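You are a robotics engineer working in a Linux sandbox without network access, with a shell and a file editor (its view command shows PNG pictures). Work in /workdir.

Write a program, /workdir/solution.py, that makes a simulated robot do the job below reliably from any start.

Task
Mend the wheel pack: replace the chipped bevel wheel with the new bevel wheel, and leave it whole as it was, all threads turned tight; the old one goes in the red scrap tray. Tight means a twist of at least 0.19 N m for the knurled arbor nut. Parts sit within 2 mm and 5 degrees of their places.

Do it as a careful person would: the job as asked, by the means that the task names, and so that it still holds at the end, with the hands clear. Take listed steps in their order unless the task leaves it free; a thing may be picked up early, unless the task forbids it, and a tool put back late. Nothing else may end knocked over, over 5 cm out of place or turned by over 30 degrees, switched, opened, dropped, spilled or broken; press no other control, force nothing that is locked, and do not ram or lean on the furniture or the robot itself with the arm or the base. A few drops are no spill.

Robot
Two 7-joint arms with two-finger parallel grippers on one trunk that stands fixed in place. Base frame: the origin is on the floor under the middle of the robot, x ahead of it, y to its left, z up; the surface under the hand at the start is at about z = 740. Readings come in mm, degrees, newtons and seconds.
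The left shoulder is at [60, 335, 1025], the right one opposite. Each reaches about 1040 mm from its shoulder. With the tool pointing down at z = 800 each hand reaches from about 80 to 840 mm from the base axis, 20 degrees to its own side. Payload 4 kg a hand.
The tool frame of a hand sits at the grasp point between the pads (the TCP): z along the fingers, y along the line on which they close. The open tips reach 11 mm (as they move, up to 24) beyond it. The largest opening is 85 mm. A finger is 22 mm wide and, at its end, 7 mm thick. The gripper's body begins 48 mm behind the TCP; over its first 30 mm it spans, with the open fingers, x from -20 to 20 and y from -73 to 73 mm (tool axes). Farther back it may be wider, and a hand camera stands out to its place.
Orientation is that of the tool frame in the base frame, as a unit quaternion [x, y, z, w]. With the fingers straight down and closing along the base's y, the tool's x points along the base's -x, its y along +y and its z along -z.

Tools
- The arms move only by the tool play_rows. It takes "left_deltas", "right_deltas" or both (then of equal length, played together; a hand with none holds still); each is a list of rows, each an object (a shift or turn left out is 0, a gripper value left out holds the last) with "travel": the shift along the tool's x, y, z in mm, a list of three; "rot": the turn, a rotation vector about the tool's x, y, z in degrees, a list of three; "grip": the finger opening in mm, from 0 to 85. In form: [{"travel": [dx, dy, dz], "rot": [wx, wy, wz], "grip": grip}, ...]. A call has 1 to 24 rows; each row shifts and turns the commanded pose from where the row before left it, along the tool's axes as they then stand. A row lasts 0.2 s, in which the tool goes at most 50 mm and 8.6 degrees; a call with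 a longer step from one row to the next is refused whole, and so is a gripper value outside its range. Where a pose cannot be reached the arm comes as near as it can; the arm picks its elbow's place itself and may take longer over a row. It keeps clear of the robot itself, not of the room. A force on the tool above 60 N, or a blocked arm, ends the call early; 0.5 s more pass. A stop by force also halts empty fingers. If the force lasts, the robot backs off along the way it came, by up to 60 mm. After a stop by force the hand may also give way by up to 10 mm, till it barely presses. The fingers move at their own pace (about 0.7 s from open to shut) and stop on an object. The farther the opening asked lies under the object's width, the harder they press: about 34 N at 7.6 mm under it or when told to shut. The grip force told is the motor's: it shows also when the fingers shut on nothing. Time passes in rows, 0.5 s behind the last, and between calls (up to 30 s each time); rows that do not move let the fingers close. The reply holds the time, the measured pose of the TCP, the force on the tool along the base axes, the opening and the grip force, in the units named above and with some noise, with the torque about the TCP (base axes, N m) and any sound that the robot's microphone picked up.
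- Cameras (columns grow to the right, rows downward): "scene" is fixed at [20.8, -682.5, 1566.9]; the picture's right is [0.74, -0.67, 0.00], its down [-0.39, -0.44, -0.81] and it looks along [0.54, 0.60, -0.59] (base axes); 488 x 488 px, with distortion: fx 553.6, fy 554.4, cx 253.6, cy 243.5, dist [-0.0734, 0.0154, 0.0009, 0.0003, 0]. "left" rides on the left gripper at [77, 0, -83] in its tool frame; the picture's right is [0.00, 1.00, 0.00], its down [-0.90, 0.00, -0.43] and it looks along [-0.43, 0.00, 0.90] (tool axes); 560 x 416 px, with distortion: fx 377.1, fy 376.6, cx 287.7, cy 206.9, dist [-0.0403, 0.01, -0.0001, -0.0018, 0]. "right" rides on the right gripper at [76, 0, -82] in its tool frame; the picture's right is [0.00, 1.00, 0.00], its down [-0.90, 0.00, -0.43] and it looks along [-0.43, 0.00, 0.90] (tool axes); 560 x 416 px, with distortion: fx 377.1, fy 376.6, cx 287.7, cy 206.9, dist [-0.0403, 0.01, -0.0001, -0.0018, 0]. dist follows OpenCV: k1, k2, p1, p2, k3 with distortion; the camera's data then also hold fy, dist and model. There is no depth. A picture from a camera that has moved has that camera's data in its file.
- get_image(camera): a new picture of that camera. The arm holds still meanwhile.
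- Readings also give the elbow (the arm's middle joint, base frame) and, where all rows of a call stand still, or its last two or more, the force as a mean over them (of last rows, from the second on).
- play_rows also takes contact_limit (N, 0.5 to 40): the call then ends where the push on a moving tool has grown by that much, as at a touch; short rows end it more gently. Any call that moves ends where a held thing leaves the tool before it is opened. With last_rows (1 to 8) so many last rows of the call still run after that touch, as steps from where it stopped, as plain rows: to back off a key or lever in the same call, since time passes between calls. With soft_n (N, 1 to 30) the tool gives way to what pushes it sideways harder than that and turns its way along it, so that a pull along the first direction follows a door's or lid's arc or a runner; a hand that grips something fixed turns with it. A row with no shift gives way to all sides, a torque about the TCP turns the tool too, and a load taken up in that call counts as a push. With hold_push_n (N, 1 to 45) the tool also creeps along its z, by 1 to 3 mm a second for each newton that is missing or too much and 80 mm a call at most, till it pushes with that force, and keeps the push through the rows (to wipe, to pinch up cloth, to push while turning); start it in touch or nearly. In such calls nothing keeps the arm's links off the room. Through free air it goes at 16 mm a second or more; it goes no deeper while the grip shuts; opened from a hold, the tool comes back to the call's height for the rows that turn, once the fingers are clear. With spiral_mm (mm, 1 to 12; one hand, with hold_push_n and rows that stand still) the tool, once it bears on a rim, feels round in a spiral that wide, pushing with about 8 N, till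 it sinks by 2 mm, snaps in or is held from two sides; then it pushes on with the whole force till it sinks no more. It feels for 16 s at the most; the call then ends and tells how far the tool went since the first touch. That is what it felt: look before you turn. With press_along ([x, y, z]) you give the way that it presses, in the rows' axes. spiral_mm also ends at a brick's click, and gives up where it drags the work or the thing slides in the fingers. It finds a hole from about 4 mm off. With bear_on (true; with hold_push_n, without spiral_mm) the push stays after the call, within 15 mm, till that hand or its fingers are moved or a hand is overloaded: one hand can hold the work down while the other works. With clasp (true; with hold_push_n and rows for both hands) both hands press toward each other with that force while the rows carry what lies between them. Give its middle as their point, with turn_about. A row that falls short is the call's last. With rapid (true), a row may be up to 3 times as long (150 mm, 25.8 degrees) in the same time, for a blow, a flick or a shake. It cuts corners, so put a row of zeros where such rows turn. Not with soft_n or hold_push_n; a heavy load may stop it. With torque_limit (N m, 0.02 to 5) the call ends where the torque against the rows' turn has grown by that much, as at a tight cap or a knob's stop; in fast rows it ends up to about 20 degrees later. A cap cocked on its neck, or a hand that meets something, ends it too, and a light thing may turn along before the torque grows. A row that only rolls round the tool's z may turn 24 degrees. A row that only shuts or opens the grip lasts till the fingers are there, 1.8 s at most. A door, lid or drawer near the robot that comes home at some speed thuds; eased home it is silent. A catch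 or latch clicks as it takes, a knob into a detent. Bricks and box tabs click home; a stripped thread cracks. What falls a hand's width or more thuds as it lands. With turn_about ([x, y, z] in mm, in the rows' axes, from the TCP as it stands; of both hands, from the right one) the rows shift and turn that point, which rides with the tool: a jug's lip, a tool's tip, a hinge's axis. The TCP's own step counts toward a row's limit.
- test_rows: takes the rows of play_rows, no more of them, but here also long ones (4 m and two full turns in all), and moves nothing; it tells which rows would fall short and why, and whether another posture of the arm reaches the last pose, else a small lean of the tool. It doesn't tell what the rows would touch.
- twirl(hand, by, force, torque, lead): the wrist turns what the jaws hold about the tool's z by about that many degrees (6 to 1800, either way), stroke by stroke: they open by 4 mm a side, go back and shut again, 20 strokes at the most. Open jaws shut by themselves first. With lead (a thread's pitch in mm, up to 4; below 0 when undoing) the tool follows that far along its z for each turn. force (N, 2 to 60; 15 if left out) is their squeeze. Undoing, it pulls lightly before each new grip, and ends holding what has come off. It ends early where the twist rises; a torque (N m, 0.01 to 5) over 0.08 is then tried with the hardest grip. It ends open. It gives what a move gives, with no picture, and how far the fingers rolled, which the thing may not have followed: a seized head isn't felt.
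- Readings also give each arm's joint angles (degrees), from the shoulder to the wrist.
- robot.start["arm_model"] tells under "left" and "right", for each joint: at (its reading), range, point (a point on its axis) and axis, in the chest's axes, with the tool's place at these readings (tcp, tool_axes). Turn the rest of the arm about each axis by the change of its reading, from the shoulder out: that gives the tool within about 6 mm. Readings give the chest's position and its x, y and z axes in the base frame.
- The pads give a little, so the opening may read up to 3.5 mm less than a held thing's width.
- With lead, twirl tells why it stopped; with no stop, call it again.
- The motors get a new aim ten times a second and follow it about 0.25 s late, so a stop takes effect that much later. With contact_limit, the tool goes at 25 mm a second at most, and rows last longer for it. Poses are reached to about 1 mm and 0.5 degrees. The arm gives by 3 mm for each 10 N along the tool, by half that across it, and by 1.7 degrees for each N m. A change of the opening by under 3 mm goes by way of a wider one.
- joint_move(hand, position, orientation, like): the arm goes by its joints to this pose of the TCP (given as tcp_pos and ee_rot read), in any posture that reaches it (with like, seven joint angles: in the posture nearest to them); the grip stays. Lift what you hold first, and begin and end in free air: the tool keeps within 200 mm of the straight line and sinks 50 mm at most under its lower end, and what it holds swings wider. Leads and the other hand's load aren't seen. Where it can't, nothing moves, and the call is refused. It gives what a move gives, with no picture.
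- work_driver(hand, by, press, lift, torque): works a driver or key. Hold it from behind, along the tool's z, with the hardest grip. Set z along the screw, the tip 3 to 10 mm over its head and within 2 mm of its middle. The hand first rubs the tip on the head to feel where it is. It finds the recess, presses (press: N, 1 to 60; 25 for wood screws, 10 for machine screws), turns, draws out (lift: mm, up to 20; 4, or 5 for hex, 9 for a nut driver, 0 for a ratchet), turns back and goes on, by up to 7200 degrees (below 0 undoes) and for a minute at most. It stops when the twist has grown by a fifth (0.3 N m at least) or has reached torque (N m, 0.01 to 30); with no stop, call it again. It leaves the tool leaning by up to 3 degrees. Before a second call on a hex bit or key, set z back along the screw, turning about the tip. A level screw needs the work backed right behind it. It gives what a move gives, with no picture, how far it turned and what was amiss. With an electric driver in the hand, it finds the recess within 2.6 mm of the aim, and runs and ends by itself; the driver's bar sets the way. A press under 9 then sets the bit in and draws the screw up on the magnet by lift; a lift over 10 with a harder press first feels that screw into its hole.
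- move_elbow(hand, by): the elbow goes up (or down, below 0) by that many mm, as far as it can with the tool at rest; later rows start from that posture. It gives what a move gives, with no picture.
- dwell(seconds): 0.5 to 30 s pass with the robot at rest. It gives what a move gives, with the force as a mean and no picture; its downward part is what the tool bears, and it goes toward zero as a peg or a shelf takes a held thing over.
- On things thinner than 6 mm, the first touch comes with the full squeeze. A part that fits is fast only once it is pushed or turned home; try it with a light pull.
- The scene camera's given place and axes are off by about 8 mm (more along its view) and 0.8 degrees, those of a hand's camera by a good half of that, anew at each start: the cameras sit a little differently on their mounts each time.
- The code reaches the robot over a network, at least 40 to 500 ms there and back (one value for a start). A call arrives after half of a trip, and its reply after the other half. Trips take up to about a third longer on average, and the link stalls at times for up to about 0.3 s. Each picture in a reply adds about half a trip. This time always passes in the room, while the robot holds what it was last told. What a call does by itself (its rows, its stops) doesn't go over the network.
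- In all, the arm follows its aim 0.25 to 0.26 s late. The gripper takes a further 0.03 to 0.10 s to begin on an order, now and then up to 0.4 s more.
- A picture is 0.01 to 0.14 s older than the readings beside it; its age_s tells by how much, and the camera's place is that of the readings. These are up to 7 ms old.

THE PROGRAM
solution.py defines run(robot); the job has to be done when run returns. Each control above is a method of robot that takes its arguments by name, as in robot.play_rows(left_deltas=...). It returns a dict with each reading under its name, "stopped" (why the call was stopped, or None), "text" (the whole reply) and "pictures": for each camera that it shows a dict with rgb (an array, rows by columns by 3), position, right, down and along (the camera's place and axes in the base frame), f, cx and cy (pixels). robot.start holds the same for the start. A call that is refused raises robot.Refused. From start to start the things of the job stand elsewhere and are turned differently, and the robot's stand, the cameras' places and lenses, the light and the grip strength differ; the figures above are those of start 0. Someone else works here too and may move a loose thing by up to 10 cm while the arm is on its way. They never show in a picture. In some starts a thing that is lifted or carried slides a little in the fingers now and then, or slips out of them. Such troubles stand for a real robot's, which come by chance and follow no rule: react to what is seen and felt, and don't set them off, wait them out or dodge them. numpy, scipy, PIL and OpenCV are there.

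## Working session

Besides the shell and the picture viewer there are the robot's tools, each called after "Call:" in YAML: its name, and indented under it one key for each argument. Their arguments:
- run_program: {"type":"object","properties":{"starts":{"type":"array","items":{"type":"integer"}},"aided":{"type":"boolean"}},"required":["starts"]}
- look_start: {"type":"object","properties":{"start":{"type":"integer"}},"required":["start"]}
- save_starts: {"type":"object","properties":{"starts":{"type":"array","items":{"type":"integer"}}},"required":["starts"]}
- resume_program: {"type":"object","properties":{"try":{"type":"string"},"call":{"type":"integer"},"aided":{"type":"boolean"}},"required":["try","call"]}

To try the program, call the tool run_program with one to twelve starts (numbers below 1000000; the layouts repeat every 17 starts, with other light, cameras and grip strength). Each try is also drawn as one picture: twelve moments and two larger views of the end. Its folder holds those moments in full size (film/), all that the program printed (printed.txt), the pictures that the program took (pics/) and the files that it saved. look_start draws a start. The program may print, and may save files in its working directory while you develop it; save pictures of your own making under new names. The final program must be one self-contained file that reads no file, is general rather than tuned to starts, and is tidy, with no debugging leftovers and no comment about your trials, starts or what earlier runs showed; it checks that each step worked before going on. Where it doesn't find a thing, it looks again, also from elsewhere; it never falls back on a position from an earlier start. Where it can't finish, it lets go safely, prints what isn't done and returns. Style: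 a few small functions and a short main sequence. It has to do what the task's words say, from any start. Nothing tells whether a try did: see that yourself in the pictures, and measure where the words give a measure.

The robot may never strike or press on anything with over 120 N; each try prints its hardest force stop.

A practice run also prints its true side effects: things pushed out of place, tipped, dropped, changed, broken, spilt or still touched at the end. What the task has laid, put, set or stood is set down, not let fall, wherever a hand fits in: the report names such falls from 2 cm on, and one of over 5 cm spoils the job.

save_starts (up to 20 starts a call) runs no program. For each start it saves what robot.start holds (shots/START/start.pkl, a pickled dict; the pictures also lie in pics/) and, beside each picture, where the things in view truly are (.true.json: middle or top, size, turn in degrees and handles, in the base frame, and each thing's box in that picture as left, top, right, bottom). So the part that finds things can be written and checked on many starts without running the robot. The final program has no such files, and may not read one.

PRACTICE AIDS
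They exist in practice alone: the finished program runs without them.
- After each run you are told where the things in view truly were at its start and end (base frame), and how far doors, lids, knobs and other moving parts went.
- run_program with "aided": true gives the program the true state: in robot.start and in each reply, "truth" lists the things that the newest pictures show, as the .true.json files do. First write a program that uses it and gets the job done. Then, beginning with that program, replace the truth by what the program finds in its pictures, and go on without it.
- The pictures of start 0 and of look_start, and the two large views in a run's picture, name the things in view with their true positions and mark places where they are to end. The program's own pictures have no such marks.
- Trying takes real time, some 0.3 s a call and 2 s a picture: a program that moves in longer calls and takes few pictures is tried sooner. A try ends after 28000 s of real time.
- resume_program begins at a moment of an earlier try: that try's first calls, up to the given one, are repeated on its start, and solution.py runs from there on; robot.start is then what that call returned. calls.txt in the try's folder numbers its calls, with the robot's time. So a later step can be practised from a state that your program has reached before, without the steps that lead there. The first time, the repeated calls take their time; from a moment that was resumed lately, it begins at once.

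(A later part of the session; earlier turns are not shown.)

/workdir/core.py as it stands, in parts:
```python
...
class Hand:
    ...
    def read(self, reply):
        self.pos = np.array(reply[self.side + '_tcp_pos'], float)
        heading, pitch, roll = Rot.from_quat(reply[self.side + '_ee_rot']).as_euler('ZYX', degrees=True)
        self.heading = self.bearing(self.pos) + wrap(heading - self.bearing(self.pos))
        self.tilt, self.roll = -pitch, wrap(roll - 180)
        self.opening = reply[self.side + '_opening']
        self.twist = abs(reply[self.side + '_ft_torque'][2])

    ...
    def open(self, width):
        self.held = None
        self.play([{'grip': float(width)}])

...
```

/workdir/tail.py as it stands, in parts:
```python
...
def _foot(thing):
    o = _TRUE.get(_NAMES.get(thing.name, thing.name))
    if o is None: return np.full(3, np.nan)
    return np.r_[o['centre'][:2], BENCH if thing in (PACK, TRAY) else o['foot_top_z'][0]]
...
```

```bash
cd /workdir && cat tail.py drop.py sm.sh tt.sh; ls
```

```text
# ---- practice only ----
import pickle as _pk, functools as _ft, traceback as _tb
np.set_printoptions(suppress=True, precision=1, linewidth=200)
_LOG, _TRUE, _S = [], {}, {'n': 0, 't': 0, 'stack': []}
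_NAMES = {'arbor nut': 'knurled arbor nut', 'new bevel wheel': 'bevel wheel', 'wheel pack': 'flute wheel'}
def _foot(thing):
    o = _TRUE.get(_NAMES.get(thing.name, thing.name))
    if o is None: return np.full(3, np.nan)
    return np.r_[o['centre'][:2], BENCH if thing in (PACK, TRAY) else o['foot_top_z'][0]]
def _tilt(thing): return _TRUE.get(_NAMES.get(thing.name, thing.name), {}).get('tilt')
def _p(*a): print(f"{_S['t']:.0f}", *a)
class _Proxy:
    def __init__(self, robot): self._r = robot; self.start = robot.start; self.Refused = robot.Refused
    def __getattr__(self, name):
        f = getattr(self._r, name)
        def call(**kw):
            r = f(**kw); _S['n'] += 1; _S['t'] = r.get('t') or _S['t']
            t = r.get('truth') or []
            if isinstance(t, dict): t = t['things']
            for o in t: _TRUE[o['name']] = o
            if name == 'get_image':
                p = r['pictures'][kw['camera']]; p['n'] = _S['n']
                _LOG.append(dict(tag='/'.join(_S['stack']), side=kw['camera'], pic=p, truth=t, t=_S['t'], last=_S.get('last')))
            else:
                _S['last'] = {k: v for k, v in r.items() if k not in ('pictures', 'truth', 'text')}
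                side = kw.get('hand') or ('left' if 'left_deltas' in kw else 'right')
                extra = [l[:130] for l in r['text'].split('\n') if not l.startswith(('left_', 'right_', 'chest', 't:')) and 'joints allow' not in l]
                _TR.write(f"{_S['n']} {_S['t']} {'/'.join(_S['stack'])} {side[0]} {np.array(r[side + '_tcp_pos'])} F{np.array(r[side + '_force'])} Tz {r[side + '_ft_torque'][2]} o{r[side + '_opening']} q{np.round(r[side + '_joint angles']).astype(int)} {[k for k in kw if 'limit' in k]} {extra}\n")
                odd = [e for e in extra if 'asked' not in e]
                if odd: _p('!!', _S['stack'][-1:], odd)
            return r
        return call
def _trace(name):
    f = globals()[name]
    def g(*a, **k):
        _S['stack'].append(name + ''.join(':' + x.name.split()[0] for x in a if isinstance(x, Thing)))
        try:
            r = f(*a, **k)
            if name == 'calibrate': _p('calib', a[0].side, a[0].fix.round(2).tolist(), 'arbor', a[0].arbor, 'err', a[0].arbor - _foot(PACK))
            if name == 'reconcile' and len(a[0]) > 3: _p('misfit', round(r[2], 2))
            if name == 'free_spots': _p('spots', [s[:2].round().tolist() for s in r])
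            if name == 'measure_hold':
                h = a[0]; _p('hold', a[1].name, r - hold(a[1]), 'true', attitude(h.heading, h.tilt, h.roll).inv().apply(_foot(a[1]) - h.pos) - hold(a[1]), _tilt(a[1]))
            return r
        except Trouble as e:
            _p('raised in', _S['stack'][-1], repr(e)); raise
        finally: _S['stack'].pop()
    globals()[name] = g
for _n in 'calibrate reconcile search free_spots measure_hold take_from_bench take_from_arbor lay_on_bench lay_in_tray put_on_arbor stand_up thread_on let_go unscrew screw_on'.split(): _trace(_n)
_View = View.__init__
def _init(self, picture, fix): picture['fix'] = fix; _View(self, picture, fix)
View.__init__ = _init
_fit, _find = View.fit, View.find
def _fit2(self, thing, foot, *a, **k):
    r = _fit(self, thing, foot, *a, **k)
    if k.get('lying') is None: _p('  fit', self.picture['n'], _S['stack'][-1:], thing.name, r[0], 'q', round(float(r[1]), 2), 'moved', r[0] - foot, 'err', r[0] - _foot(thing)); return r
def _find2(self, thing, *a, **k):
    r = _find(self, thing, *a, **k)
    _p('  find', self.picture['n'], thing.name, r, None if r is None else (self.likeness(thing.bands, r).round(2).tolist(), r - _foot(thing))); return r
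View.fit, View.find = _fit2, _find2
_fl = View.fit_lying
def _fl2(self, part, place):
    r = _fl(self, part, place); _p('  lying', part.name, r, _TRUE.get(_NAMES.get(part.name, part.name))); return r
View.fit_lying = _fl2
_run = run
def run(robot):
    global _TR
    _TR = open('trace.txt', 'w')
    try: _run(_Proxy(robot))
    except Exception: print(_tb.format_exc())
    finally:
        _TR.close()
        with open('log.pkl', 'wb') as f: _pk.dump(_LOG, f)
        print(' ' * 2500)


# ---- practice only: let go of chosen parts on purpose to rehearse the recovery ----
_ro = reach_over
_seen = {}
def reach_over(hand, part, foot, heading, grip=None):
    if hand.held and hand.held is part:
        _seen[part.name] = _seen.get(part.name, 0) + 1
        if (part, _seen[part.name]) in DROPS:
            goal = tcp_for(part, foot, heading) * FLAT + UP * TRAVEL
            frac = np.random.default_rng(int(abs(hand.arbor[0] * 1000)) + _S['n']).uniform(.1, .9)
            hand.rise(); hand.go(hand.pos + (goal - hand.pos) * frac, hand.heading + (heading - hand.heading) * frac, part.tilt)
            _p('DROP', part.name, hand.pos, 'from arbor', apart(hand.pos, hand.arbor))
            hand.read(hand.robot.play_rows(**{hand.side + '_deltas': [{'grip': part.width + 4.}, {}, {'grip': part.width - 15.}, {}, {}, {}]}))
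    return _ro(hand, part, foot, heading, grip)
DROPS = [(NUT, 1), (LONG, 1), (MID, 1)]
#!/bin/bash
# usage: sm.sh runprefix [pattern]
for d in runs/$1_*; do echo "== $d"; grep -E "${2:-raised|!!|Stopped|trying again|mended|Traceback|Error|clearing}" $d/printed.txt | sed 's/ *$//' | cut -c1-${3:-170} | uniq | head -${4:-14}; done
#!/bin/bash
# usage: tt.sh run pattern
grep -E "$2" runs/$1/trace.txt | sed "s/\['contact_limit'\]/CL/; s/\['torque_limit'\]/TL/; s/\[.stopped in row \([0-9]*\).*asked.*/stop\1/; s/ q\[[^]]*\]//; s/ \[\]//g; s/  */ /g" | cut -d' ' -f1,4- | cut -c1-150
aided.py
core.py
dat2.py
data.py
drop.py
ex1.py
ex2.py
ex3.py
ex4.py
ex5.py
geo.py
lib0.py
mont.py
pics
runs
shots
sm.sh
solution.py
start0
t1.py
t2.py
t3.py
t4.py
t5.py
t6.py
t7.py
tail.py
tt.sh
view
vis0.py
vis1.py
```

```bash
cd /workdir && sed -n 305,356p core.py
```

```text
        self.held = part

    def look(self):
        return View(self.robot.get_image(camera=self.side)['pictures'][self.side], self.fix)

    def room(self, tcp, heading, tilt):
        """How comfortable a pose is: mm to spare from the pack and within the arm's good reach."""
        balls = tcp + attitude(heading, tilt).apply(BALLS[:, :3])
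        gaps = np.hypot(np.maximum(apart(balls, self.arbor) - 55, 0), np.maximum(balls[:, 2] - ARBOR_TOP, 0))
        wrist = balls[-1]
        far = max(np.linalg.norm(wrist + UP * z - self.shoulder) for z in (0, max(TRAVEL - tcp[2], 0)))
        behind = wrist[0] - self.arbor[0] - .7 * (wrist[2] - BENCH - 100)
        spare = min(50, (gaps - BALLS[:, 3]).min(), apart(wrist, self.shoulder) - 325, 720 - far,
                    470 - abs(wrist[1]), -behind)
        return spare - abs(heading - self.bearing(tcp)) / 10

    def headings(self, point):
        return self.bearing(point) + np.arange(-130, 131, 10)

    def look_down(self, point, height=350):
        """Take a picture from `height` over the bench that shows the point beyond the fingers."""
        def tcp(heading):
            eye = point * FLAT + UP * (BENCH + height) - along(heading) * (130 if self.held else 30)
            return eye - attitude(heading, 25).apply([77, 0, -83])
        heading = max(self.headings(point), key=lambda h: self.room(tcp(h), h, 25))
        self.rise()
        self.go(tcp(heading), heading, 25, grip=None if self.held else 85)
        return self.look()


def search(hand, thing, guess):
    """Look for a thing on the bench, over the guess first, then all around; gives its place and the view."""
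    around = [np.array([x, y * hand.sign, BENCH]) for x in (340, 520, 700) for y in (-130, 100, 330)]
    for point in [guess] + sorted(around, key=lambda p: apart(p, guess)):
        try:
            view = hand.look_down(point, 480 if thing in (PACK, TRAY) else 350)
        except OutOfReach:
            hand.unfold()
            continue
        place = view.find(thing)
        if place is not None:
            return place, view
    raise Trouble(f'the {thing.name} was not found')


def calibrate(hand, guess):
    """Find the arbor, and with it how the camera sits, by looking at the pack from several sides."""
    for spread in (60, 45, 75):
        hand.fix = np.zeros(6)
        foot, _ = search(hand, PACK, guess)
        view = hand.look_down(foot, 400)
        sightings = [sighting(view, view.fit(PACK, foot, 16, 16)[0])]
```

```bash
cd /workdir && python - <<'E'
s=open('tail.py').read()
s=s.replace("'err', r[0] - _foot(thing)); return r\ndef _find2","'err', r[0] - _foot(thing))\n    return r\ndef _find2")
open('tail.py','w').write(s)
E
grep -n -A4 "def _fit2" tail.py; cat dat2.py mont.py t4.py data.py; ls runs | tail -30; nproc; free -g
```

```text
56:def _fit2(self, thing, foot, *a, **k):
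57-    r = _fit(self, thing, foot, *a, **k)
58-    if k.get('lying') is None: _p('  fit', self.picture['n'], _S['stack'][-1:], thing.name, r[0], 'q', round(float(r[1]), 2), 'moved', r[0] - foot, 'err', r[0] - _foot(thing))
59-    return r
60-def _find2(self, thing, *a, **k):
import pickle, glob, re, numpy as np
from core import *
np.set_printoptions(suppress=True, precision=1, linewidth=200)
NAMES = {'arbor nut': 'knurled arbor nut', 'new bevel wheel': 'bevel wheel', 'wheel pack': 'flute wheel'}
BY = {t.name.split()[0]: t for t in (NUT, LONG, CUP, MID, NEW, OLD, TRAY, PACK)}
def runs(pat):
    for d in sorted(glob.glob('runs/' + pat)):
        try: L = pickle.load(open(d + '/log.pkl', 'rb'))
        except FileNotFoundError: continue
        fix = {m[0]: np.array(eval(m[1])) for m in re.findall(r'calib (\w+) (\[[^]]*\])', open(d + '/printed.txt').read())}
        for e in L:
            e['fix'] = fix.get(e['side'], np.zeros(6)); e['true'] = {o['name']: o for o in e['truth']}
            m = re.findall(r':(\w+)', e['tag']); e['thing'] = BY[m[-1]] if m else None
        yield d, L
def view(e): return View(e['pic'], e['fix'])
def tfoot(e, t):
    o = e['true'].get(NAMES.get(t.name, t.name))
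    return None if o is None else np.array(o['centre']) - UP * t.height / 2
def pose(e):
    s = e['side']; return np.array(e['last'][s + '_tcp_pos']), Rot.from_quat(e['last'][s + '_ee_rot'])
def draw(v, thing, foot, scale=1.5):
    im = cv2.resize((255 * (v.picture['rgb'] / 255.) ** .7).astype(np.uint8), None, fx=scale, fy=scale, interpolation=cv2.INTER_CUBIC)
    uv = np.dstack(np.meshgrid(np.arange(560.), np.arange(416.))).astype(np.float32)
    for a, b in v.sample(uv, (foot + np.vstack([ring(*c[:2]) for c in thing.edges]))[None])[0]:
        if np.isfinite(a + b): cv2.circle(im, (int(round((a + .5) * scale - .5)), int(round((b + .5) * scale - .5))), 1, (255, 0, 0), -1)
    return im
import sys, numpy as np
from PIL import Image, ImageDraw
def montage(files, out, cols, scale=1.0, labels=None):
    ims=[Image.open(f).convert('RGB') if isinstance(f,str) else Image.fromarray(f) for f in files]
    ims=[i.resize((int(i.width*scale),int(i.height*scale)),Image.LANCZOS) for i in ims]
    w=max(i.width for i in ims); h=max(i.height for i in ims)
    rows=(len(ims)+cols-1)//cols
    M=Image.new('RGB',(w*cols,h*rows))
    for k,i in enumerate(ims):
        d=ImageDraw.Draw(i); d.text((3,3),str(labels[k]) if labels else str(k),fill=(255,255,0))
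        M.paste(i,((k%cols)*w,(k//cols)*h))
    M.save(out)
if __name__=='__main__':
    montage(sys.argv[4:],sys.argv[1],int(sys.argv[2]),float(sys.argv[3]),[f[-22:] for f in sys.argv[4:]])
from data import *; from core import *; import time
from mont import montage
np.set_printoptions(suppress=True, precision=1, linewidth=200)
N = {'knurled arbor nut': NUT, 'long spacer': LONG, 'cup wheel': CUP, 'middle spacer': MID, 'bevel wheel': NEW, 'red scrap tray': TRAY, 'chipped bevel wheel': OLD}
ims = []; n = 0
for d, L in list(logs()):
    T = {}
    for e in L:
        T.update(tr(e))
        if d.endswith('12') and e['tag'] == 'near bevel wheel': ims.append(e['pic']['rgb'])
        if not e['tag'].startswith(('high', 'survey', 'tray')): continue
        v = View(e['pic'], np.zeros(6))
        for k, p in N.items():
            f = v.find(p); n += 1
            if f is None: continue
            o = T.get(k)
            if o is None or apart(f, np.array(o['centre'])) > 15 or o['foot_top_z'][0] > 750:
                print(d[-7:], e['tag'], '|', k, f, None if o is None else o['centre'], v.likeness(p.bands, f).round(2), p.edges and round(float(v.fit(p, f, 3)[1]), 2), [kk for kk, oo in T.items() if 'centre' in oo and apart(f, np.array(oo['centre'])) < 40])
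print(n); montage(ims, 'view/m1.png', 1)
import pickle, glob, numpy as np
from scipy.spatial.transform import Rotation as Rot
def logs(pat='runs/01[12]_*'):
    for d in sorted(glob.glob(pat)):
        try: yield d, pickle.load(open(d+'/log.pkl','rb'))
        except FileNotFoundError: pass
def tr(e):
    t=e.get('truth') or []
    if isinstance(t,dict): t=t['things']
    return {o['name']:o for o in t}
009_start0
010_start0
011_start0
011_start5
012_start1
012_start11
012_start12
012_start13
012_start16
012_start2
012_start4
012_start7
013_start3
013_start6
013_start7
013_start9
014_start10
014_start14
014_start15
014_start19
014_start22
014_start3
014_start30
014_start8
015_start11
015_start15
015_start19
015_start22
015_start30
015_start4
2
               total        used        free      shared  buff/cache   available
Mem:               3           0           3           0           0           3
Swap:              0           0           0
```

```bash
cd /workdir && sed -i 's/^DROPS = .*/DROPS = [(LONG, 1), (MID, 1)]/; s/uniform(.1, .9)/uniform(.35, .9)/' drop.py && cat core.py tail.py drop.py > solution.py && python -c "import solution"
```

```text
(no output)
```

Call:
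run_program:
  starts: [4,11,15,19,22,30]
  aided: true

```text
start 4: the program ran to its end; ended at 700 s after 368 calls; force stops 0; side effects: none; picture: runs/016_start4/film.png
truly, at the start (base frame, mm): flute wheel middle [655.0, -22.0, 804.0], turned -90.0 degrees; bevel wheel middle [487.0, 76.0, 750.0], turned -118.0 degrees; middle spacer middle [655.0, -22.0, 854.0], turned -90.0 degrees; cup wheel middle [655.0, -22.0, 876.0], turned -90.0 degrees; long spacer middle [655.0, -22.0, 886.0], turned -90.0 degrees; knurled arbor nut middle [655.0, -22.0, 911.0], turned -90.0 degrees; chipped bevel wheel middle [655.0, -22.0, 836.0], turned -90.0 degrees; red scrap tray inside top [632.0, -359.0, 744.0], turned 103.0 degrees; red scrap tray middle [632.0, -359.0, 754.0], turned -77.0 degrees
truly, at the end (base frame, mm): flute wheel middle [655.0, -22.0, 804.0], turned -90.0 degrees; short spacer middle [655.0, -22.0, 820.0], turned -90.0 degrees; bevel wheel middle [655.0, -22.0, 836.0], turned -81.0 degrees; long spacer middle [655.0, -22.0, 886.0], turned -89.0 degrees; knurled arbor nut middle [655.0, -22.0, 911.0], turned -67.0 degrees; chipped bevel wheel middle [634.0, -356.0, 754.0], turned -120.0 degrees; red scrap tray inside top [632.0, -359.0, 744.0], turned 103.0 degrees; red scrap tray middle [632.0, -359.0, 754.0], turned -77.0 degrees

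start 11: the program ran to its end; ended at 689 s after 370 calls; force stops 0; side effects: none; picture: runs/016_start11/film.png
truly, at the start (base frame, mm): flute wheel middle [555.0, -22.0, 804.0], turned -90.0 degrees; bevel wheel middle [700.0, 219.0, 750.0], turned -153.0 degrees; middle spacer middle [555.0, -22.0, 854.0], turned -90.0 degrees; cup wheel middle [555.0, -22.0, 876.0], turned -90.0 degrees; long spacer middle [555.0, -22.0, 886.0], turned -90.0 degrees; knurled arbor nut middle [555.0, -22.0, 911.0], turned -90.0 degrees; chipped bevel wheel middle [555.0, -22.0, 836.0], turned -90.0 degrees; red scrap tray inside top [510.0, -252.0, 744.0], turned 61.0 degrees; red scrap tray middle [510.0, -252.0, 754.0], turned -119.0 degrees
truly, at the end (base frame, mm): flute wheel middle [555.0, -22.0, 804.0], turned -90.0 degrees; short spacer middle [555.0, -22.0, 820.0], turned -90.0 degrees; bevel wheel middle [555.0, -22.0, 836.0], turned -178.0 degrees; middle spacer middle [555.0, -22.0, 854.0], turned -144.0 degrees; cup wheel middle [555.0, -22.0, 876.0], turned -91.0 degrees; knurled arbor nut middle [555.0, -22.0, 911.0], turned -78.0 degrees; chipped bevel wheel middle [511.0, -250.0, 754.0], turned -172.0 degrees; red scrap tray inside top [510.0, -252.0, 744.0], turned 61.0 degrees; red scrap tray middle [510.0, -252.0, 754.0], turned -119.0 degrees

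start 15: the program ran to its end; ended at 651 s after 369 calls; force stops 0; side effects: none; picture: runs/016_start15/film.png
truly, at the start (base frame, mm): flute wheel middle [555.0, 28.0, 804.0], turned -90.0 degrees; bevel wheel middle [473.0, 167.0, 750.0], turned 123.0 degrees; middle spacer middle [555.0, 28.0, 854.0], turned -90.0 degrees; cup wheel middle [555.0, 28.0, 876.0], turned -90.0 degrees; long spacer middle [555.0, 28.0, 886.0], turned -90.0 degrees; knurled arbor nut middle [555.0, 28.0, 911.0], turned -90.0 degrees; chipped bevel wheel middle [555.0, 28.0, 836.0], turned -90.0 degrees; red scrap tray inside top [504.0, -246.0, 744.0], turned 85.0 degrees; red scrap tray middle [504.0, -246.0, 754.0], turned -95.0 degrees
truly, at the end (base frame, mm): flute wheel middle [555.0, 28.0, 804.0], turned -90.0 degrees; bevel wheel middle [555.0, 29.0, 836.0], turned 173.0 degrees; cup wheel middle [555.0, 28.0, 876.0], turned -90.0 degrees; long spacer middle [555.0, 28.0, 886.0], turned -5.0 degrees; knurled arbor nut middle [555.0, 28.0, 911.0], turned -79.0 degrees; chipped bevel wheel middle [504.0, -242.0, 754.0], turned -175.0 degrees; red scrap tray inside top [504.0, -246.0, 744.0], turned 85.0 degrees; red scrap tray middle [504.0, -246.0, 754.0], turned -95.0 degrees

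start 19: the program ran to its end; ended at 344 s after 146 calls; force stops 0; side effects: none; picture: runs/016_start19/film.png
truly, at the start (base frame, mm): flute wheel middle [555.0, 78.0, 804.0], turned -90.0 degrees; bevel wheel middle [632.0, 208.0, 750.0], turned -174.0 degrees; middle spacer middle [555.0, 78.0, 854.0], turned -90.0 degrees; cup wheel middle [555.0, 78.0, 876.0], turned -90.0 degrees; long spacer middle [555.0, 78.0, 886.0], turned -90.0 degrees; knurled arbor nut middle [555.0, 78.0, 911.0], turned -90.0 degrees; chipped bevel wheel middle [555.0, 78.0, 836.0], turned -90.0 degrees; red scrap tray inside top [485.0, -112.0, 744.0], turned 99.0 degrees; red scrap tray middle [485.0, -112.0, 754.0], turned -81.0 degrees
truly, at the end (base frame, mm): flute wheel middle [555.0, 78.0, 804.0], turned -90.0 degrees; bevel wheel middle [632.0, 208.0, 750.0], turned -174.0 degrees; middle spacer middle [555.0, 78.0, 854.0], turned -88.0 degrees; cup wheel middle [555.0, 78.0, 876.0], turned -88.0 degrees; long spacer middle [575.0, 184.0, 756.0], turned -117.0 degrees; knurled arbor nut middle [395.0, 38.0, 748.0], turned 123.0 degrees; chipped bevel wheel middle [555.0, 77.0, 836.0], turned -88.0 degrees; red scrap tray inside top [485.0, -112.0, 744.0], turned 99.0 degrees; leaflet middle [844.0, 43.0, 873.0], turned -92.0 degrees; red scrap tray middle [485.0, -112.0, 754.0], turned -81.0 degrees

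start 22: the program ran to its end; ended at 445 s after 226 calls; force stops 0; side effects: none; picture: runs/016_start22/film.png
truly, at the start (base frame, mm): flute wheel middle [655.0, -122.0, 804.0], turned -90.0 degrees; bevel wheel middle [583.0, 208.0, 750.0], turned -73.0 degrees; middle spacer middle [655.0, -122.0, 854.0], turned -90.0 degrees; cup wheel middle [655.0, -122.0, 876.0], turned -90.0 degrees; long spacer middle [655.0, -122.0, 886.0], turned -90.0 degrees; knurled arbor nut middle [655.0, -122.0, 911.0], turned -90.0 degrees; chipped bevel wheel middle [655.0, -122.0, 836.0], turned -90.0 degrees; red scrap tray inside top [650.0, -354.0, 744.0], turned 65.0 degrees
truly, at the end (base frame, mm): flute wheel middle [655.0, -122.0, 804.0], turned -91.0 degrees; short spacer middle [655.0, -122.0, 820.0], turned -91.0 degrees; bevel wheel middle [583.0, 208.0, 750.0], turned -73.0 degrees; middle spacer middle [418.0, -1.0, 748.0], turned 1.0 degrees; cup wheel middle [417.0, -101.0, 754.0], turned -78.0 degrees; long spacer middle [534.0, -261.0, 756.0], turned -52.0 degrees; knurled arbor nut middle [495.0, -163.0, 748.0], turned -13.0 degrees; chipped bevel wheel middle [649.0, -354.0, 754.0], turned -111.0 degrees; red scrap tray inside top [650.0, -354.0, 744.0], turned 65.0 degrees; red scrap tray middle [650.0, -354.0, 754.0], turned -115.0 degrees

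start 30: the program ran to its end; ended at 458 s after 226 calls; force stops 0; side effects: none; picture: runs/016_start30/film.png
truly, at the start (base frame, mm): flute wheel middle [555.0, 28.0, 804.0], turned -90.0 degrees; bevel wheel middle [511.0, 180.0, 750.0], turned -106.0 degrees; middle spacer middle [555.0, 28.0, 854.0], turned -90.0 degrees; cup wheel middle [555.0, 28.0, 876.0], turned -90.0 degrees; long spacer middle [555.0, 28.0, 886.0], turned -90.0 degrees; knurled arbor nut middle [555.0, 28.0, 911.0], turned -90.0 degrees; chipped bevel wheel middle [555.0, 28.0, 836.0], turned -90.0 degrees; red scrap tray inside top [477.0, -182.0, 744.0], turned 103.0 degrees; red scrap tray middle [477.0, -182.0, 754.0], turned -77.0 degrees
truly, at the end (base frame, mm): flute wheel middle [555.0, 28.0, 804.0], turned -90.0 degrees; bevel wheel middle [511.0, 180.0, 750.0], turned -106.0 degrees; middle spacer middle [555.0, 28.0, 854.0], turned -90.0 degrees; cup wheel middle [555.0, 28.0, 876.0], turned -90.0 degrees; long spacer middle [483.0, 55.0, 756.0], turned -44.0 degrees; knurled arbor nut middle [398.0, -86.0, 748.0], turned -99.0 degrees; chipped bevel wheel middle [555.0, 28.0, 836.0], turned -90.0 degrees; red scrap tray inside top [471.0, -170.0, 744.0], turned 101.0 degrees; red scrap tray middle [471.0, -170.0, 754.0], turned -79.0 degrees
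```

```bash
cd /workdir; ./sm.sh 016 "raised|!!|Stopped|trying again|mended|Traceback|Error|clearing|DROP|lying|spots" 260 24
```

```text
== runs/016_start11
86 spots [[395.0, -62.0], [395.0, 38.0], [305.0, -12.0], [395.0, -162.0], [305.0, 88.0], [465.0, 118.0], [305.0, -112.0]]
237 DROP long spacer [416.6  30.3 990.6] from arbor 148.07546614723006
239 !! ['lay_on_bench:long'] ['heard: thud']
240 raised in lay_on_bench:long Lost('the long spacer slipped out of the fingers')
the long spacer slipped out of the fingers; trying again
244   lying long spacer (array([389.5, -57.5, 740. ]), np.float32(0.62017196), 190) {'name': 'long spacer', 'centre': [418.0, 33.0, 756.0], 'size': [32.0, 32.0, 32.0], 'yaw': -80.0, 'tilt': 0, 'foot_top_z': [740.0, 772.0]}
244   lying long spacer (array([416.9,  36.8, 740. ]), np.float32(0.4610606), 200) {'name': 'long spacer', 'centre': [418.0, 33.0, 756.0], 'size': [32.0, 32.0, 32.0], 'yaw': -80.0, 'tilt': 0, 'foot_top_z': [740.0, 772.0]}
244   lying long spacer (array([416.4,  39.1, 740. ]), np.float32(0.4630188), 250) {'name': 'long spacer', 'centre': [418.0, 33.0, 756.0], 'size': [32.0, 32.0, 32.0], 'yaw': -80.0, 'tilt': 0, 'foot_top_z': [740.0, 772.0]}
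244   lying long spacer (array([416. ,  41.8, 740. ]), np.float32(0.401365), 230) {'name': 'long spacer', 'centre': [418.0, 33.0, 756.0], 'size': [32.0, 32.0, 32.0], 'yaw': -80.0, 'tilt': 0, 'foot_top_z': [740.0, 772.0]}
315 DROP middle spacer [393.   48.  988.7] from arbor 176.5942885596663
318 raised in lay_on_bench:middle Lost('the middle spacer slipped out of the fingers')
the middle spacer slipped out of the fingers; trying again
322   lying middle spacer (array([402. ,  57.4, 740. ]), np.float32(0.5592193), 250) {'name': 'middle spacer', 'centre': [406.0, 57.0, 748.0], 'size': [34.0, 34.0, 16.0], 'yaw': -78.0, 'tilt': 0, 'foot_top_z': [740.0, 756.0]}
322   lying middle spacer (array([402. ,  57.6, 740. ]), np.float32(0.5549269), 250) {'name': 'middle spacer', 'centre': [406.0, 57.0, 748.0], 'size': [34.0, 34.0, 16.0], 'yaw': -78.0, 'tilt': 0, 'foot_top_z': [740.0, 756.0]}
422   lying middle spacer (array([462.9, 119.8, 740. ]), np.float32(0.46449345), 210) {'name': 'middle spacer', 'centre': [466.0, 119.0, 748.0], 'size': [34.0, 34.0, 16.0], 'yaw': -99.0, 'tilt': 0, 'foot_top_z': [740.0, 756.0]}
487   lying long spacer (array([307.7,  -5.6, 740. ]), np.float32(0.42963424), 170) {'name': 'long spacer', 'centre': [305.0, -11.0, 756.0], 'size': [32.0, 32.0, 32.0], 'yaw': -143.0, 'tilt': 0, 'foot_top_z': [740.0, 772.0]}
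487   lying long spacer (array([304.2,  -4.2, 740. ]), np.float32(0.4578311), 240) {'name': 'long spacer', 'centre': [305.0, -11.0, 756.0], 'size': [32.0, 32.0, 32.0], 'yaw': -143.0, 'tilt': 0, 'foot_top_z': [740.0, 772.0]}
487   lying long spacer (array([235.4, 132.5, 740. ]), np.float32(0.26991776), 40) {'name': 'long spacer', 'centre': [305.0, -11.0, 756.0], 'size': [32.0, 32.0, 32.0], 'yaw': -143.0, 'tilt': 0, 'foot_top_z': [740.0, 772.0]}
487   lying long spacer (array([304.1,  -4.2, 740. ]), np.float32(0.45996785), 240) {'name': 'long spacer', 'centre': [305.0, -11.0, 756.0], 'size': [32.0, 32.0, 32.0], 'yaw': -143.0, 'tilt': 0, 'foot_top_z': [740.0, 772.0]}
521   lying arbor nut (array([393.4, -62. , 740. ]), np.float32(0.5786103), 170) {'name': 'knurled arbor nut', 'centre': [394.0, -62.0, 748.0], 'size': [43.0, 43.0, 16.0], 'yaw': -27.0, 'tilt': 0, 'foot_top_z': [740.0, 756.0]}
521   lying arbor nut (array([393.7, -62.1, 740. ]), np.float32(0.5791138), 170) {'name': 'knurled arbor nut', 'centre': [394.0, -62.0, 748.0], 'size': [43.0, 43.0, 16.0], 'yaw': -27.0, 'tilt': 0, 'foot_top_z': [740.0, 756.0]}
521   lying arbor nut (array([393.2, -61.9, 740. ]), np.float32(0.5789549), 170) {'name': 'knurled arbor nut', 'centre': [394.0, -62.0, 748.0], 'size': [43.0, 43.0, 16.0], 'yaw': -27.0, 'tilt': 0, 'foot_top_z': [740.0, 756.0]}
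The wheel pack is mended.
== runs/016_start15
78 spots [[395.0, -12.0], [385.0, 88.0], [525.0, 278.0], [295.0, 28.0], [445.0, 338.0], [425.0, 238.0], [585.0, 198.0]]
225 DROP long spacer [407.8  79.4 991.2] from arbor 156.06270088127965
228 !! ['lay_on_bench:long'] ['heard: thud']
229 raised in lay_on_bench:long Lost('the long spacer slipped out of the fingers')
the long spacer slipped out of the fingers; trying again
232   lying long spacer (array([417.3,  95.6, 740. ]), np.float32(0.528346), 220) {'name': 'long spacer', 'centre': [416.0, 90.0, 756.0], 'size': [32.0, 32.0, 32.0], 'yaw': -128.0, 'tilt': 0, 'foot_top_z': [740.0, 772.0]}
232   lying long spacer (array([417.3,  95.6, 740. ]), np.float32(0.5301439), 220) {'name': 'long spacer', 'centre': [416.0, 90.0, 756.0], 'size': [32.0, 32.0, 32.0], 'yaw': -128.0, 'tilt': 0, 'foot_top_z': [740.0, 772.0]}
232   lying long spacer (array([414.6, 103.1, 740. ]), np.float32(0.43518797), 210) {'name': 'long spacer', 'centre': [416.0, 90.0, 756.0], 'size': [32.0, 32.0, 32.0], 'yaw': -128.0, 'tilt': 0, 'foot_top_z': [740.0, 772.0]}
232   lying long spacer (array([415.2,  98.1, 740. ]), np.float32(0.51461995), 220) {'name': 'long spacer', 'centre': [416.0, 90.0, 756.0], 'size': [32.0, 32.0, 32.0], 'yaw': -128.0, 'tilt': 0, 'foot_top_z': [740.0, 772.0]}
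299 DROP middle spacer [484.5 232.  988.4] from arbor 216.27734963562105
302 !! ['lay_on_bench:middle'] ['heard: thud']
303 raised in lay_on_bench:middle Lost('the middle spacer slipped out of the fingers')
the middle spacer slipped out of the fingers; trying again
463   lying long spacer (array([522.9, 277. , 740. ]), np.float32(0.4591671), 180) {'name': 'long spacer', 'centre': [523.0, 275.0, 756.0], 'size': [32.0, 32.0, 32.0], 'yaw': 19.0, 'tilt': 0, 'foot_top_z': [740.0, 772.0]}
463   lying long spacer (array([522.9, 280.7, 740. ]), np.float32(0.48186383), 180) {'name': 'long spacer', 'centre': [523.0, 275.0, 756.0], 'size': [32.0, 32.0, 32.0], 'yaw': 19.0, 'tilt': 0, 'foot_top_z': [740.0, 772.0]}
463   lying long spacer (array([522.3, 280.1, 740. ]), np.float32(0.45347646), 290) {'name': 'long spacer', 'centre': [523.0, 275.0, 756.0], 'size': [32.0, 32.0, 32.0], 'yaw': 19.0, 'tilt': 0, 'foot_top_z': [740.0, 772.0]}
463   lying long spacer (array([522.8, 281.9, 740. ]), np.float32(0.4641657), 180) {'name': 'long spacer', 'centre': [523.0, 275.0, 756.0], 'size': [32.0, 32.0, 32.0], 'yaw': 19.0, 'tilt': 0, 'foot_top_z': [740.0, 772.0]}
493   lying arbor nut (array([393.5, -10.9, 740. ]), np.float32(0.5522025), 160) {'name': 'knurled arbor nut', 'centre': [395.0, -12.0, 748.0], 'size': [43.0, 43.0, 16.0], 'yaw': 126.0, 'tilt': 0, 'foot_top_z': [740.0, 756.0]}
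493   lying arbor nut (array([404.3,  -6.5, 740. ]), np.float32(0.5726747), 30) {'name': 'knurled arbor nut', 'centre': [395.0, -12.0, 748.0], 'size': [43.0, 43.0, 16.0], 'yaw': 126.0, 'tilt': 0, 'foot_top_z': [740.0, 756.0]}
493   lying arbor nut (array([388.9,  -2.1, 740. ]), np.float32(0.5815856), 120) {'name': 'knurled arbor nut', 'centre': [395.0, -12.0, 748.0], 'size': [43.0, 43.0, 16.0], 'yaw': 126.0, 'tilt': 0, 'foot_top_z': [740.0, 756.0]}
493   lying arbor nut (array([398.2,  -1.3, 740. ]), np.float32(0.59236526), 70) {'name': 'knurled arbor nut', 'centre': [395.0, -12.0, 748.0], 'size': [43.0, 43.0, 16.0], 'yaw': 126.0, 'tilt': 0, 'foot_top_z': [740.0, 756.0]}
The wheel pack is mended.
== runs/016_start19
92 spots [[395.0, 38.0], [515.0, 238.0], [405.0, 148.0], [455.0, 318.0], [295.0, 28.0], [525.0, 398.0], [415.0, 408.0]]
274 DROP long spacer [533.5 165.2 989.8] from arbor 90.00886550821207
277 !! ['lay_on_bench:long'] ['heard: thud']
279 raised in lay_on_bench:long Lost('the long spacer slipped out of the fingers')
the long spacer slipped out of the fingers; trying again
282   lying long spacer (array([535. , 174.3, 740. ]), np.float32(0.5028717), 220) {'name': 'long spacer', 'centre': [531.0, 169.0, 756.0], 'size': [32.0, 32.0, 32.0], 'yaw': -48.0, 'tilt': 0, 'foot_top_z': [740.0, 772.0]}
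282   lying long spacer (array([416.4,  63. , 740. ]), np.float32(0.527681), 230) {'name': 'long spacer', 'centre': [531.0, 169.0, 756.0], 'size': [32.0, 32.0, 32.0], 'yaw': -48.0, 'tilt': 0, 'foot_top_z': [740.0, 772.0]}
282   lying long spacer (array([534.9, 174.3, 740. ]), np.float32(0.5081257), 220) {'name': 'long spacer', 'centre': [531.0, 169.0, 756.0], 'size': [32.0, 32.0, 32.0], 'yaw': -48.0, 'tilt': 0, 'foot_top_z': [740.0, 772.0]}
282   lying long spacer (array([534.2, 181.3, 740. ]), np.float32(0.41139823), 200) {'name': 'long spacer', 'centre': [531.0, 169.0, 756.0], 'size': [32.0, 32.0, 32.0], 'yaw': -48.0, 'tilt': 0, 'foot_top_z': [740.0, 772.0]}
301 !! ['take_from_bench:long'] ['heard: thud', 'stopped in row 8 (left hand): the held thing left the tool; the commanded pose is now the measured one']
301 raised in take_from_bench:long Lost('the long spacer slipped out of the fingers')
the long spacer slipped out of the fingers; trying again
307   lying long spacer (array([577.7, 182. , 740. ]), np.float32(0.6503246), 240) {'name': 'long spacer', 'centre': [575.0, 184.0, 756.0], 'size': [32.0, 32.0, 32.0], 'yaw': -117.0, 'tilt': 90, 'foot_top_z': [738.0, 774.0]}
307   lying long spacer (array([399.4,  35.6, 740. ]), np.float32(0.6979393), 330) {'name': 'long spacer', 'centre': [575.0, 184.0, 756.0], 'size': [32.0, 32.0, 32.0], 'yaw': -117.0, 'tilt': 90, 'foot_top_z': [738.0, 774.0]}
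307   lying long spacer (array([567.3, 163.6, 740. ]), np.float32(0.45759964), 60) {'name': 'long spacer', 'centre': [575.0, 184.0, 756.0], 'size': [32.0, 32.0, 32.0], 'yaw': -117.0, 'tilt': 90, 'foot_top_z': [738.0, 774.0]}
307   lying long spacer (array([569. , 186.5, 740. ]), np.float32(0.46994042), 240) {'name': 'long spacer', 'centre': [575.0, 184.0, 756.0], 'size': [32.0, 32.0, 32.0], 'yaw': -117.0, 'tilt': 90, 'foot_top_z': [738.0, 774.0]}
317   lying long spacer (array([576.2, 184. , 740. ]), np.float32(0.4477502), 330) {'name': 'long spacer', 'centre': [575.0, 184.0, 756.0], 'size': [32.0, 32.0, 32.0], 'yaw': -117.0, 'tilt': 90, 'foot_top_z': [738.0, 774.0]}
326 spots [[405.0, 148.0], [485.0, 228.0], [525.0, 328.0], [295.0, 28.0], [445.0, 388.0], [405.0, -2.0], [405.0, 288.0]]
338 raised in stand_up:long Missed('the fingers missed the long spacer')
338 raised in take_from_bench:long Missed('the fingers missed the long spacer')
the fingers missed the long spacer; trying again
341 !! [] ['left hand out of reach, approached as far as the arm can: row 6 (row 6: joint 6 at its end (1 is at the shoulder); short by 21.0 m']
Stopped: the left hand does not reach [583. 180. 990.]. Not done: chipped wheel into the tray, new wheel onto the arbor, pack whole and nut tight.
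342 !! ['let_go'] ['left hand out of reach, approached as far as the arm can: row 1 (row 1: joint 6 at its end (1 is at the shoulder); short by 19.0 m']
== runs/016_start22
81 spots [[495.0, -162.0], [505.0, -52.0], [535.0, -262.0], [415.0, -102.0], [435.0, -242.0], [415.0, -2.0], [475.0, -342.0]]
241 DROP long spacer [574.6 -85.6 989.7] from arbor 88.01100118385223
243 !! ['lay_on_bench:long'] ['heard: thud']
246 raised in lay_on_bench:long Lost('the long spacer slipped out of the fingers')
the long spacer slipped out of the fingers; trying again
251   lying long spacer (array([ 491.6, -156.4,  740. ]), np.float32(0.64969593), 170) {'name': 'long spacer', 'centre': [576.0, -84.0, 756.0], 'size': [32.0, 32.0, 32.0], 'yaw': -14.0, 'tilt': 0, 'foot_top_z': [740.0, 772.0]}
251   lying long spacer (array([574.4, -83.3, 740. ]), np.float32(0.5447939), 240) {'name': 'long spacer', 'centre': [576.0, -84.0, 756.0], 'size': [32.0, 32.0, 32.0], 'yaw': -14.0, 'tilt': 0, 'foot_top_z': [740.0, 772.0]}
251   lying long spacer (array([573.3, -72.2, 740. ]), np.float32(0.41285226), 170) {'name': 'long spacer', 'centre': [576.0, -84.0, 756.0], 'size': [32.0, 32.0, 32.0], 'yaw': -14.0, 'tilt': 0, 'foot_top_z': [740.0, 772.0]}
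251   lying long spacer (array([330.3,  25.3, 740. ]), np.float32(0.091001354), 210) {'name': 'long spacer', 'centre': [576.0, -84.0, 756.0], 'size': [32.0, 32.0, 32.0], 'yaw': -14.0, 'tilt': 0, 'foot_top_z': [740.0, 772.0]}
261   lying long spacer (array([ 489.4, -163. ,  740. ]), np.float32(0.47085252), 220) {'name': 'long spacer', 'centre': [576.0, -84.0, 756.0], 'size': [32.0, 32.0, 32.0], 'yaw': -14.0, 'tilt': 0, 'foot_top_z': [740.0, 772.0]}
270 spots [[495.0, -52.0], [535.0, -252.0], [405.0, -122.0], [435.0, -242.0], [485.0, -342.0], [405.0, -12.0], [495.0, -442.0]]
279 raised in stand_up:long Missed('the fingers missed the long spacer')
279 raised in take_from_bench:long Missed('the fingers missed the long spacer')
the fingers missed the long spacer; trying again
285   lying long spacer (array([ 492.6, -156.7,  740. ]), np.float32(0.64530253), 60) {'name': 'long spacer', 'centre': [576.0, -84.0, 756.0], 'size': [32.0, 32.0, 32.0], 'yaw': -14.0, 'tilt': 0, 'foot_top_z': [740.0, 772.0]}
285   lying long spacer (array([573.4, -85.1, 740. ]), np.float32(0.5331956), 290) {'name': 'long spacer', 'centre': [576.0, -84.0, 756.0], 'size': [32.0, 32.0, 32.0], 'yaw': -14.0, 'tilt': 0, 'foot_top_z': [740.0, 772.0]}
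285   lying long spacer (array([573.1, -86.3, 740. ]), np.float32(0.4899769), 290) {'name': 'long spacer', 'centre': [576.0, -84.0, 756.0], 'size': [32.0, 32.0, 32.0], 'yaw': -14.0, 'tilt': 0, 'foot_top_z': [740.0, 772.0]}
285   lying long spacer (array([571.2, -82.7, 740. ]), np.float32(0.4828149), 310) {'name': 'long spacer', 'centre': [576.0, -84.0, 756.0], 'size': [32.0, 32.0, 32.0], 'yaw': -14.0, 'tilt': 0, 'foot_top_z': [740.0, 772.0]}
358 DROP middle spacer [ 558.  -173.2  989.2] from arbor 109.16721327882162
360 !! ['lay_on_bench:middle'] ['heard: thud']
362 raised in lay_on_bench:middle Lost('the middle spacer slipped out of the fingers')
the middle spacer slipped out of the fingers; trying again
366   lying middle spacer (array([ 553.9, -169.8,  740. ]), np.float32(0.5970288), 280) {'name': 'middle spacer', 'centre': [558.0, -167.0, 748.0], 'size': [34.0, 34.0, 16.0], 'yaw': -72.0, 'tilt': 0, 'foot_top_z': [740.0, 756.0]}
439 !! ['take_from_bench:new'] ['the left upper arm leant on something, up to 25 N', 'stops so far: 1', 'stopped in row 6 (left hand): the arm was blocked (upper arm on something outside); the commanded pose is now the measured one']
== runs/016_start30
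82 spots [[395.0, -12.0], [405.0, 98.0], [315.0, 48.0], [525.0, 298.0], [295.0, -52.0], [425.0, 268.0], [445.0, 358.0]]
268 DROP long spacer [447.6  77.5 991.1] from arbor 118.28676340943291
270 !! ['lay_on_bench:long'] ['heard: thud']
272 raised in lay_on_bench:long Lost('the long spacer slipped out of the fingers')
the long spacer slipped out of the fingers; trying again
276   lying long spacer (array([391.3,  -6.3, 740. ]), np.float32(0.64606714), 170) {'name': 'long spacer', 'centre': [483.0, 55.0, 756.0], 'size': [32.0, 32.0, 32.0], 'yaw': -44.0, 'tilt': 180, 'foot_top_z': [740.0, 772.0]}
276   lying long spacer (array([478.8,  59.9, 740. ]), np.float32(0.46479565), 160) {'name': 'long spacer', 'centre': [483.0, 55.0, 756.0], 'size': [32.0, 32.0, 32.0], 'yaw': -44.0, 'tilt': 180, 'foot_top_z': [740.0, 772.0]}
276   lying long spacer (array([309.9, 231. , 740. ]), np.float32(0.33727762), 200) {'name': 'long spacer', 'centre': [483.0, 55.0, 756.0], 'size': [32.0, 32.0, 32.0], 'yaw': -44.0, 'tilt': 180, 'foot_top_z': [740.0, 772.0]}
276   lying long spacer (array([511.8,  87.3, 740. ]), np.float32(0.40185553), 190) {'name': 'long spacer', 'centre': [483.0, 55.0, 756.0], 'size': [32.0, 32.0, 32.0], 'yaw': -44.0, 'tilt': 180, 'foot_top_z': [740.0, 772.0]}
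284   lying long spacer (array([397.3, -13.4, 740. ]), np.float32(0.39234027), 0) {'name': 'long spacer', 'centre': [483.0, 55.0, 756.0], 'size': [32.0, 32.0, 32.0], 'yaw': -44.0, 'tilt': 180, 'foot_top_z': [740.0, 772.0]}
289 spots [[405.0, 98.0], [315.0, 38.0], [525.0, 298.0], [425.0, 268.0], [405.0, -52.0], [275.0, -52.0], [445.0, 358.0]]
300 raised in stand_up:long Missed('the fingers missed the long spacer')
300 raised in take_from_bench:long Missed('the fingers missed the long spacer')
the fingers missed the long spacer; trying again
307 !! ['search:long'] ['heard: thud']
307   lying long spacer (array([391.3, -31.5, 740. ]), np.float32(0.6569937), 160) {'name': 'long spacer', 'centre': [483.0, 55.0, 756.0], 'size': [32.0, 32.0, 32.0], 'yaw': -44.0, 'tilt': 180, 'foot_top_z': [740.0, 772.0]}
307   lying long spacer (array([479.4,  54.5, 740. ]), np.float32(0.50022686), 270) {'name': 'long spacer', 'centre': [483.0, 55.0, 756.0], 'size': [32.0, 32.0, 32.0], 'yaw': -44.0, 'tilt': 180, 'foot_top_z': [740.0, 772.0]}
307   lying long spacer (array([479.8,  60.3, 740. ]), np.float32(0.48234928), 280) {'name': 'long spacer', 'centre': [483.0, 55.0, 756.0], 'size': [32.0, 32.0, 32.0], 'yaw': -44.0, 'tilt': 180, 'foot_top_z': [740.0, 772.0]}
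307   lying long spacer (array([278.9, 104.4, 740. ]), np.float32(0.29396605), 210) {'name': 'long spacer', 'centre': [483.0, 55.0, 756.0], 'size': [32.0, 32.0, 32.0], 'yaw': -44.0, 'tilt': 180, 'foot_top_z': [740.0, 772.0]}
316   lying long spacer (array([399.5, -38.2, 740. ]), np.float32(0.374733), 30) {'name': 'long spacer', 'centre': [483.0, 55.0, 756.0], 'size': [32.0, 32.0, 32.0], 'yaw': -44.0, 'tilt': 180, 'foot_top_z': [740.0, 772.0]}
322 spots [[395.0, 68.0], [305.0, 18.0], [525.0, 298.0], [395.0, 168.0], [425.0, 268.0], [365.0, -62.0], [445.0, 358.0]]
332 raised in stand_up:long Missed('the fingers missed the long spacer')
332 raised in take_from_bench:long Missed('the fingers missed the long spacer')
the fingers missed the long spacer; trying again
== runs/016_start4
80 spots [[615.0, -182.0], [495.0, -62.0], [515.0, -162.0], [405.0, -12.0], [415.0, -122.0], [495.0, -262.0], [475.0, -362.0]]
240 DROP long spacer [520.1 -54.3 990.5] from arbor 138.7855311950229
243 !! ['lay_on_bench:long'] ['heard: thud']
244 raised in lay_on_bench:long Lost('the long spacer slipped out of the fingers')
the long spacer slipped out of the fingers; trying again
250   lying long spacer (array([518.2, -49.6, 740. ]), np.float32(0.49949002), 280) {'name': 'long spacer', 'centre': [521.0, -55.0, 756.0], 'size': [32.0, 32.0, 32.0], 'yaw': 20.0, 'tilt': 0, 'foot_top_z': [740.0, 772.0]}
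250   lying long spacer (array([518.4, -49.7, 740. ]), np.float32(0.50532293), 280) {'name': 'long spacer', 'centre': [521.0, -55.0, 756.0], 'size': [32.0, 32.0, 32.0], 'yaw': 20.0, 'tilt': 0, 'foot_top_z': [740.0, 772.0]}
250   lying long spacer (array([520.2, -45. , 740. ]), np.float32(0.4298646), 230) {'name': 'long spacer', 'centre': [521.0, -55.0, 756.0], 'size': [32.0, 32.0, 32.0], 'yaw': 20.0, 'tilt': 0, 'foot_top_z': [740.0, 772.0]}
250   lying long spacer (array([427.1,  98.4, 740. ]), np.float32(0.31303158), 210) {'name': 'long spacer', 'centre': [521.0, -55.0, 756.0], 'size': [32.0, 32.0, 32.0], 'yaw': 20.0, 'tilt': 0, 'foot_top_z': [740.0, 772.0]}
325 DROP middle spacer [555.3 -64.  988.9] from arbor 108.30349242916078
327 !! ['lay_on_bench:middle'] ['heard: thud']
329 raised in lay_on_bench:middle Lost('the middle spacer slipped out of the fingers')
the middle spacer slipped out of the fingers; trying again
332   lying middle spacer (array([551.5, -64.9, 740. ]), np.float32(0.6203794), 110) {'name': 'middle spacer', 'centre': [556.0, -65.0, 748.0], 'size': [34.0, 34.0, 16.0], 'yaw': -85.0, 'tilt': 0, 'foot_top_z': [740.0, 756.0]}
332   lying middle spacer (array([551.5, -64.9, 740. ]), np.float32(0.6252748), 110) {'name': 'middle spacer', 'centre': [556.0, -65.0, 748.0], 'size': [34.0, 34.0, 16.0], 'yaw': -85.0, 'tilt': 0, 'foot_top_z': [740.0, 756.0]}
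507   lying long spacer (array([ 517.2, -157. ,  740. ]), np.float32(0.49243146), 160) {'name': 'long spacer', 'centre': [517.0, -161.0, 756.0], 'size': [32.0, 32.0, 32.0], 'yaw': -130.0, 'tilt': 0, 'foot_top_z': [740.0, 772.0]}
507   lying long spacer (array([ 518.1, -157.1,  740. ]), np.float32(0.49258995), 150) {'name': 'long spacer', 'centre': [517.0, -161.0, 756.0], 'size': [32.0, 32.0, 32.0], 'yaw': -130.0, 'tilt': 0, 'foot_top_z': [740.0, 772.0]}
507   lying long spacer (array([ 518.1, -157.1,  740. ]), np.float32(0.49072716), 150) {'name': 'long spacer', 'centre': [517.0, -161.0, 756.0], 'size': [32.0, 32.0, 32.0], 'yaw': -130.0, 'tilt': 0, 'foot_top_z': [740.0, 772.0]}
507   lying long spacer (array([ 515.7, -161.6,  740. ]), np.float32(0.46674564), 150) {'name': 'long spacer', 'centre': [517.0, -161.0, 756.0], 'size': [32.0, 32.0, 32.0], 'yaw': -130.0, 'tilt': 0, 'foot_top_z': [740.0, 772.0]}
515   lying long spacer (array([ 510.9, -155.5,  740. ]), np.float32(0.19311246), 90) {'name': 'long spacer', 'centre': [486.0, -121.0, 756.0], 'size': [32.0, 32.0, 32.0], 'yaw': -130.0, 'tilt': 0, 'foot_top_z': [740.0, 772.0]}
520   lying long spacer (array([ 486.8, -119.4,  740. ]), np.float32(0.4488221), 330) {'name': 'long spacer', 'centre': [486.0, -121.0, 756.0], 'size': [32.0, 32.0, 32.0], 'yaw': -130.0, 'tilt': 0, 'foot_top_z': [740.0, 772.0]}
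520   lying long spacer (array([ 486.7, -119.5,  740. ]), np.float32(0.44558975), 330) {'name': 'long spacer', 'centre': [486.0, -121.0, 756.0], 'size': [32.0, 32.0, 32.0], 'yaw': -130.0, 'tilt': 0, 'foot_top_z': [740.0, 772.0]}
520   lying long spacer (array([ 486.8, -119.4,  740. ]), np.float32(0.44847775), 330) {'name': 'long spacer', 'centre': [486.0, -121.0, 756.0], 'size': [32.0, 32.0, 32.0], 'yaw': -130.0, 'tilt': 0, 'foot_top_z': [740.0, 772.0]}
520   lying long spacer (array([ 486.8, -119.3,  740. ]), np.float32(0.44821993), 330) {'name': 'long spacer', 'centre': [486.0, -121.0, 756.0], 'size': [32.0, 32.0, 32.0], 'yaw': -130.0, 'tilt': 0, 'foot_top_z': [740.0, 772.0]}
```

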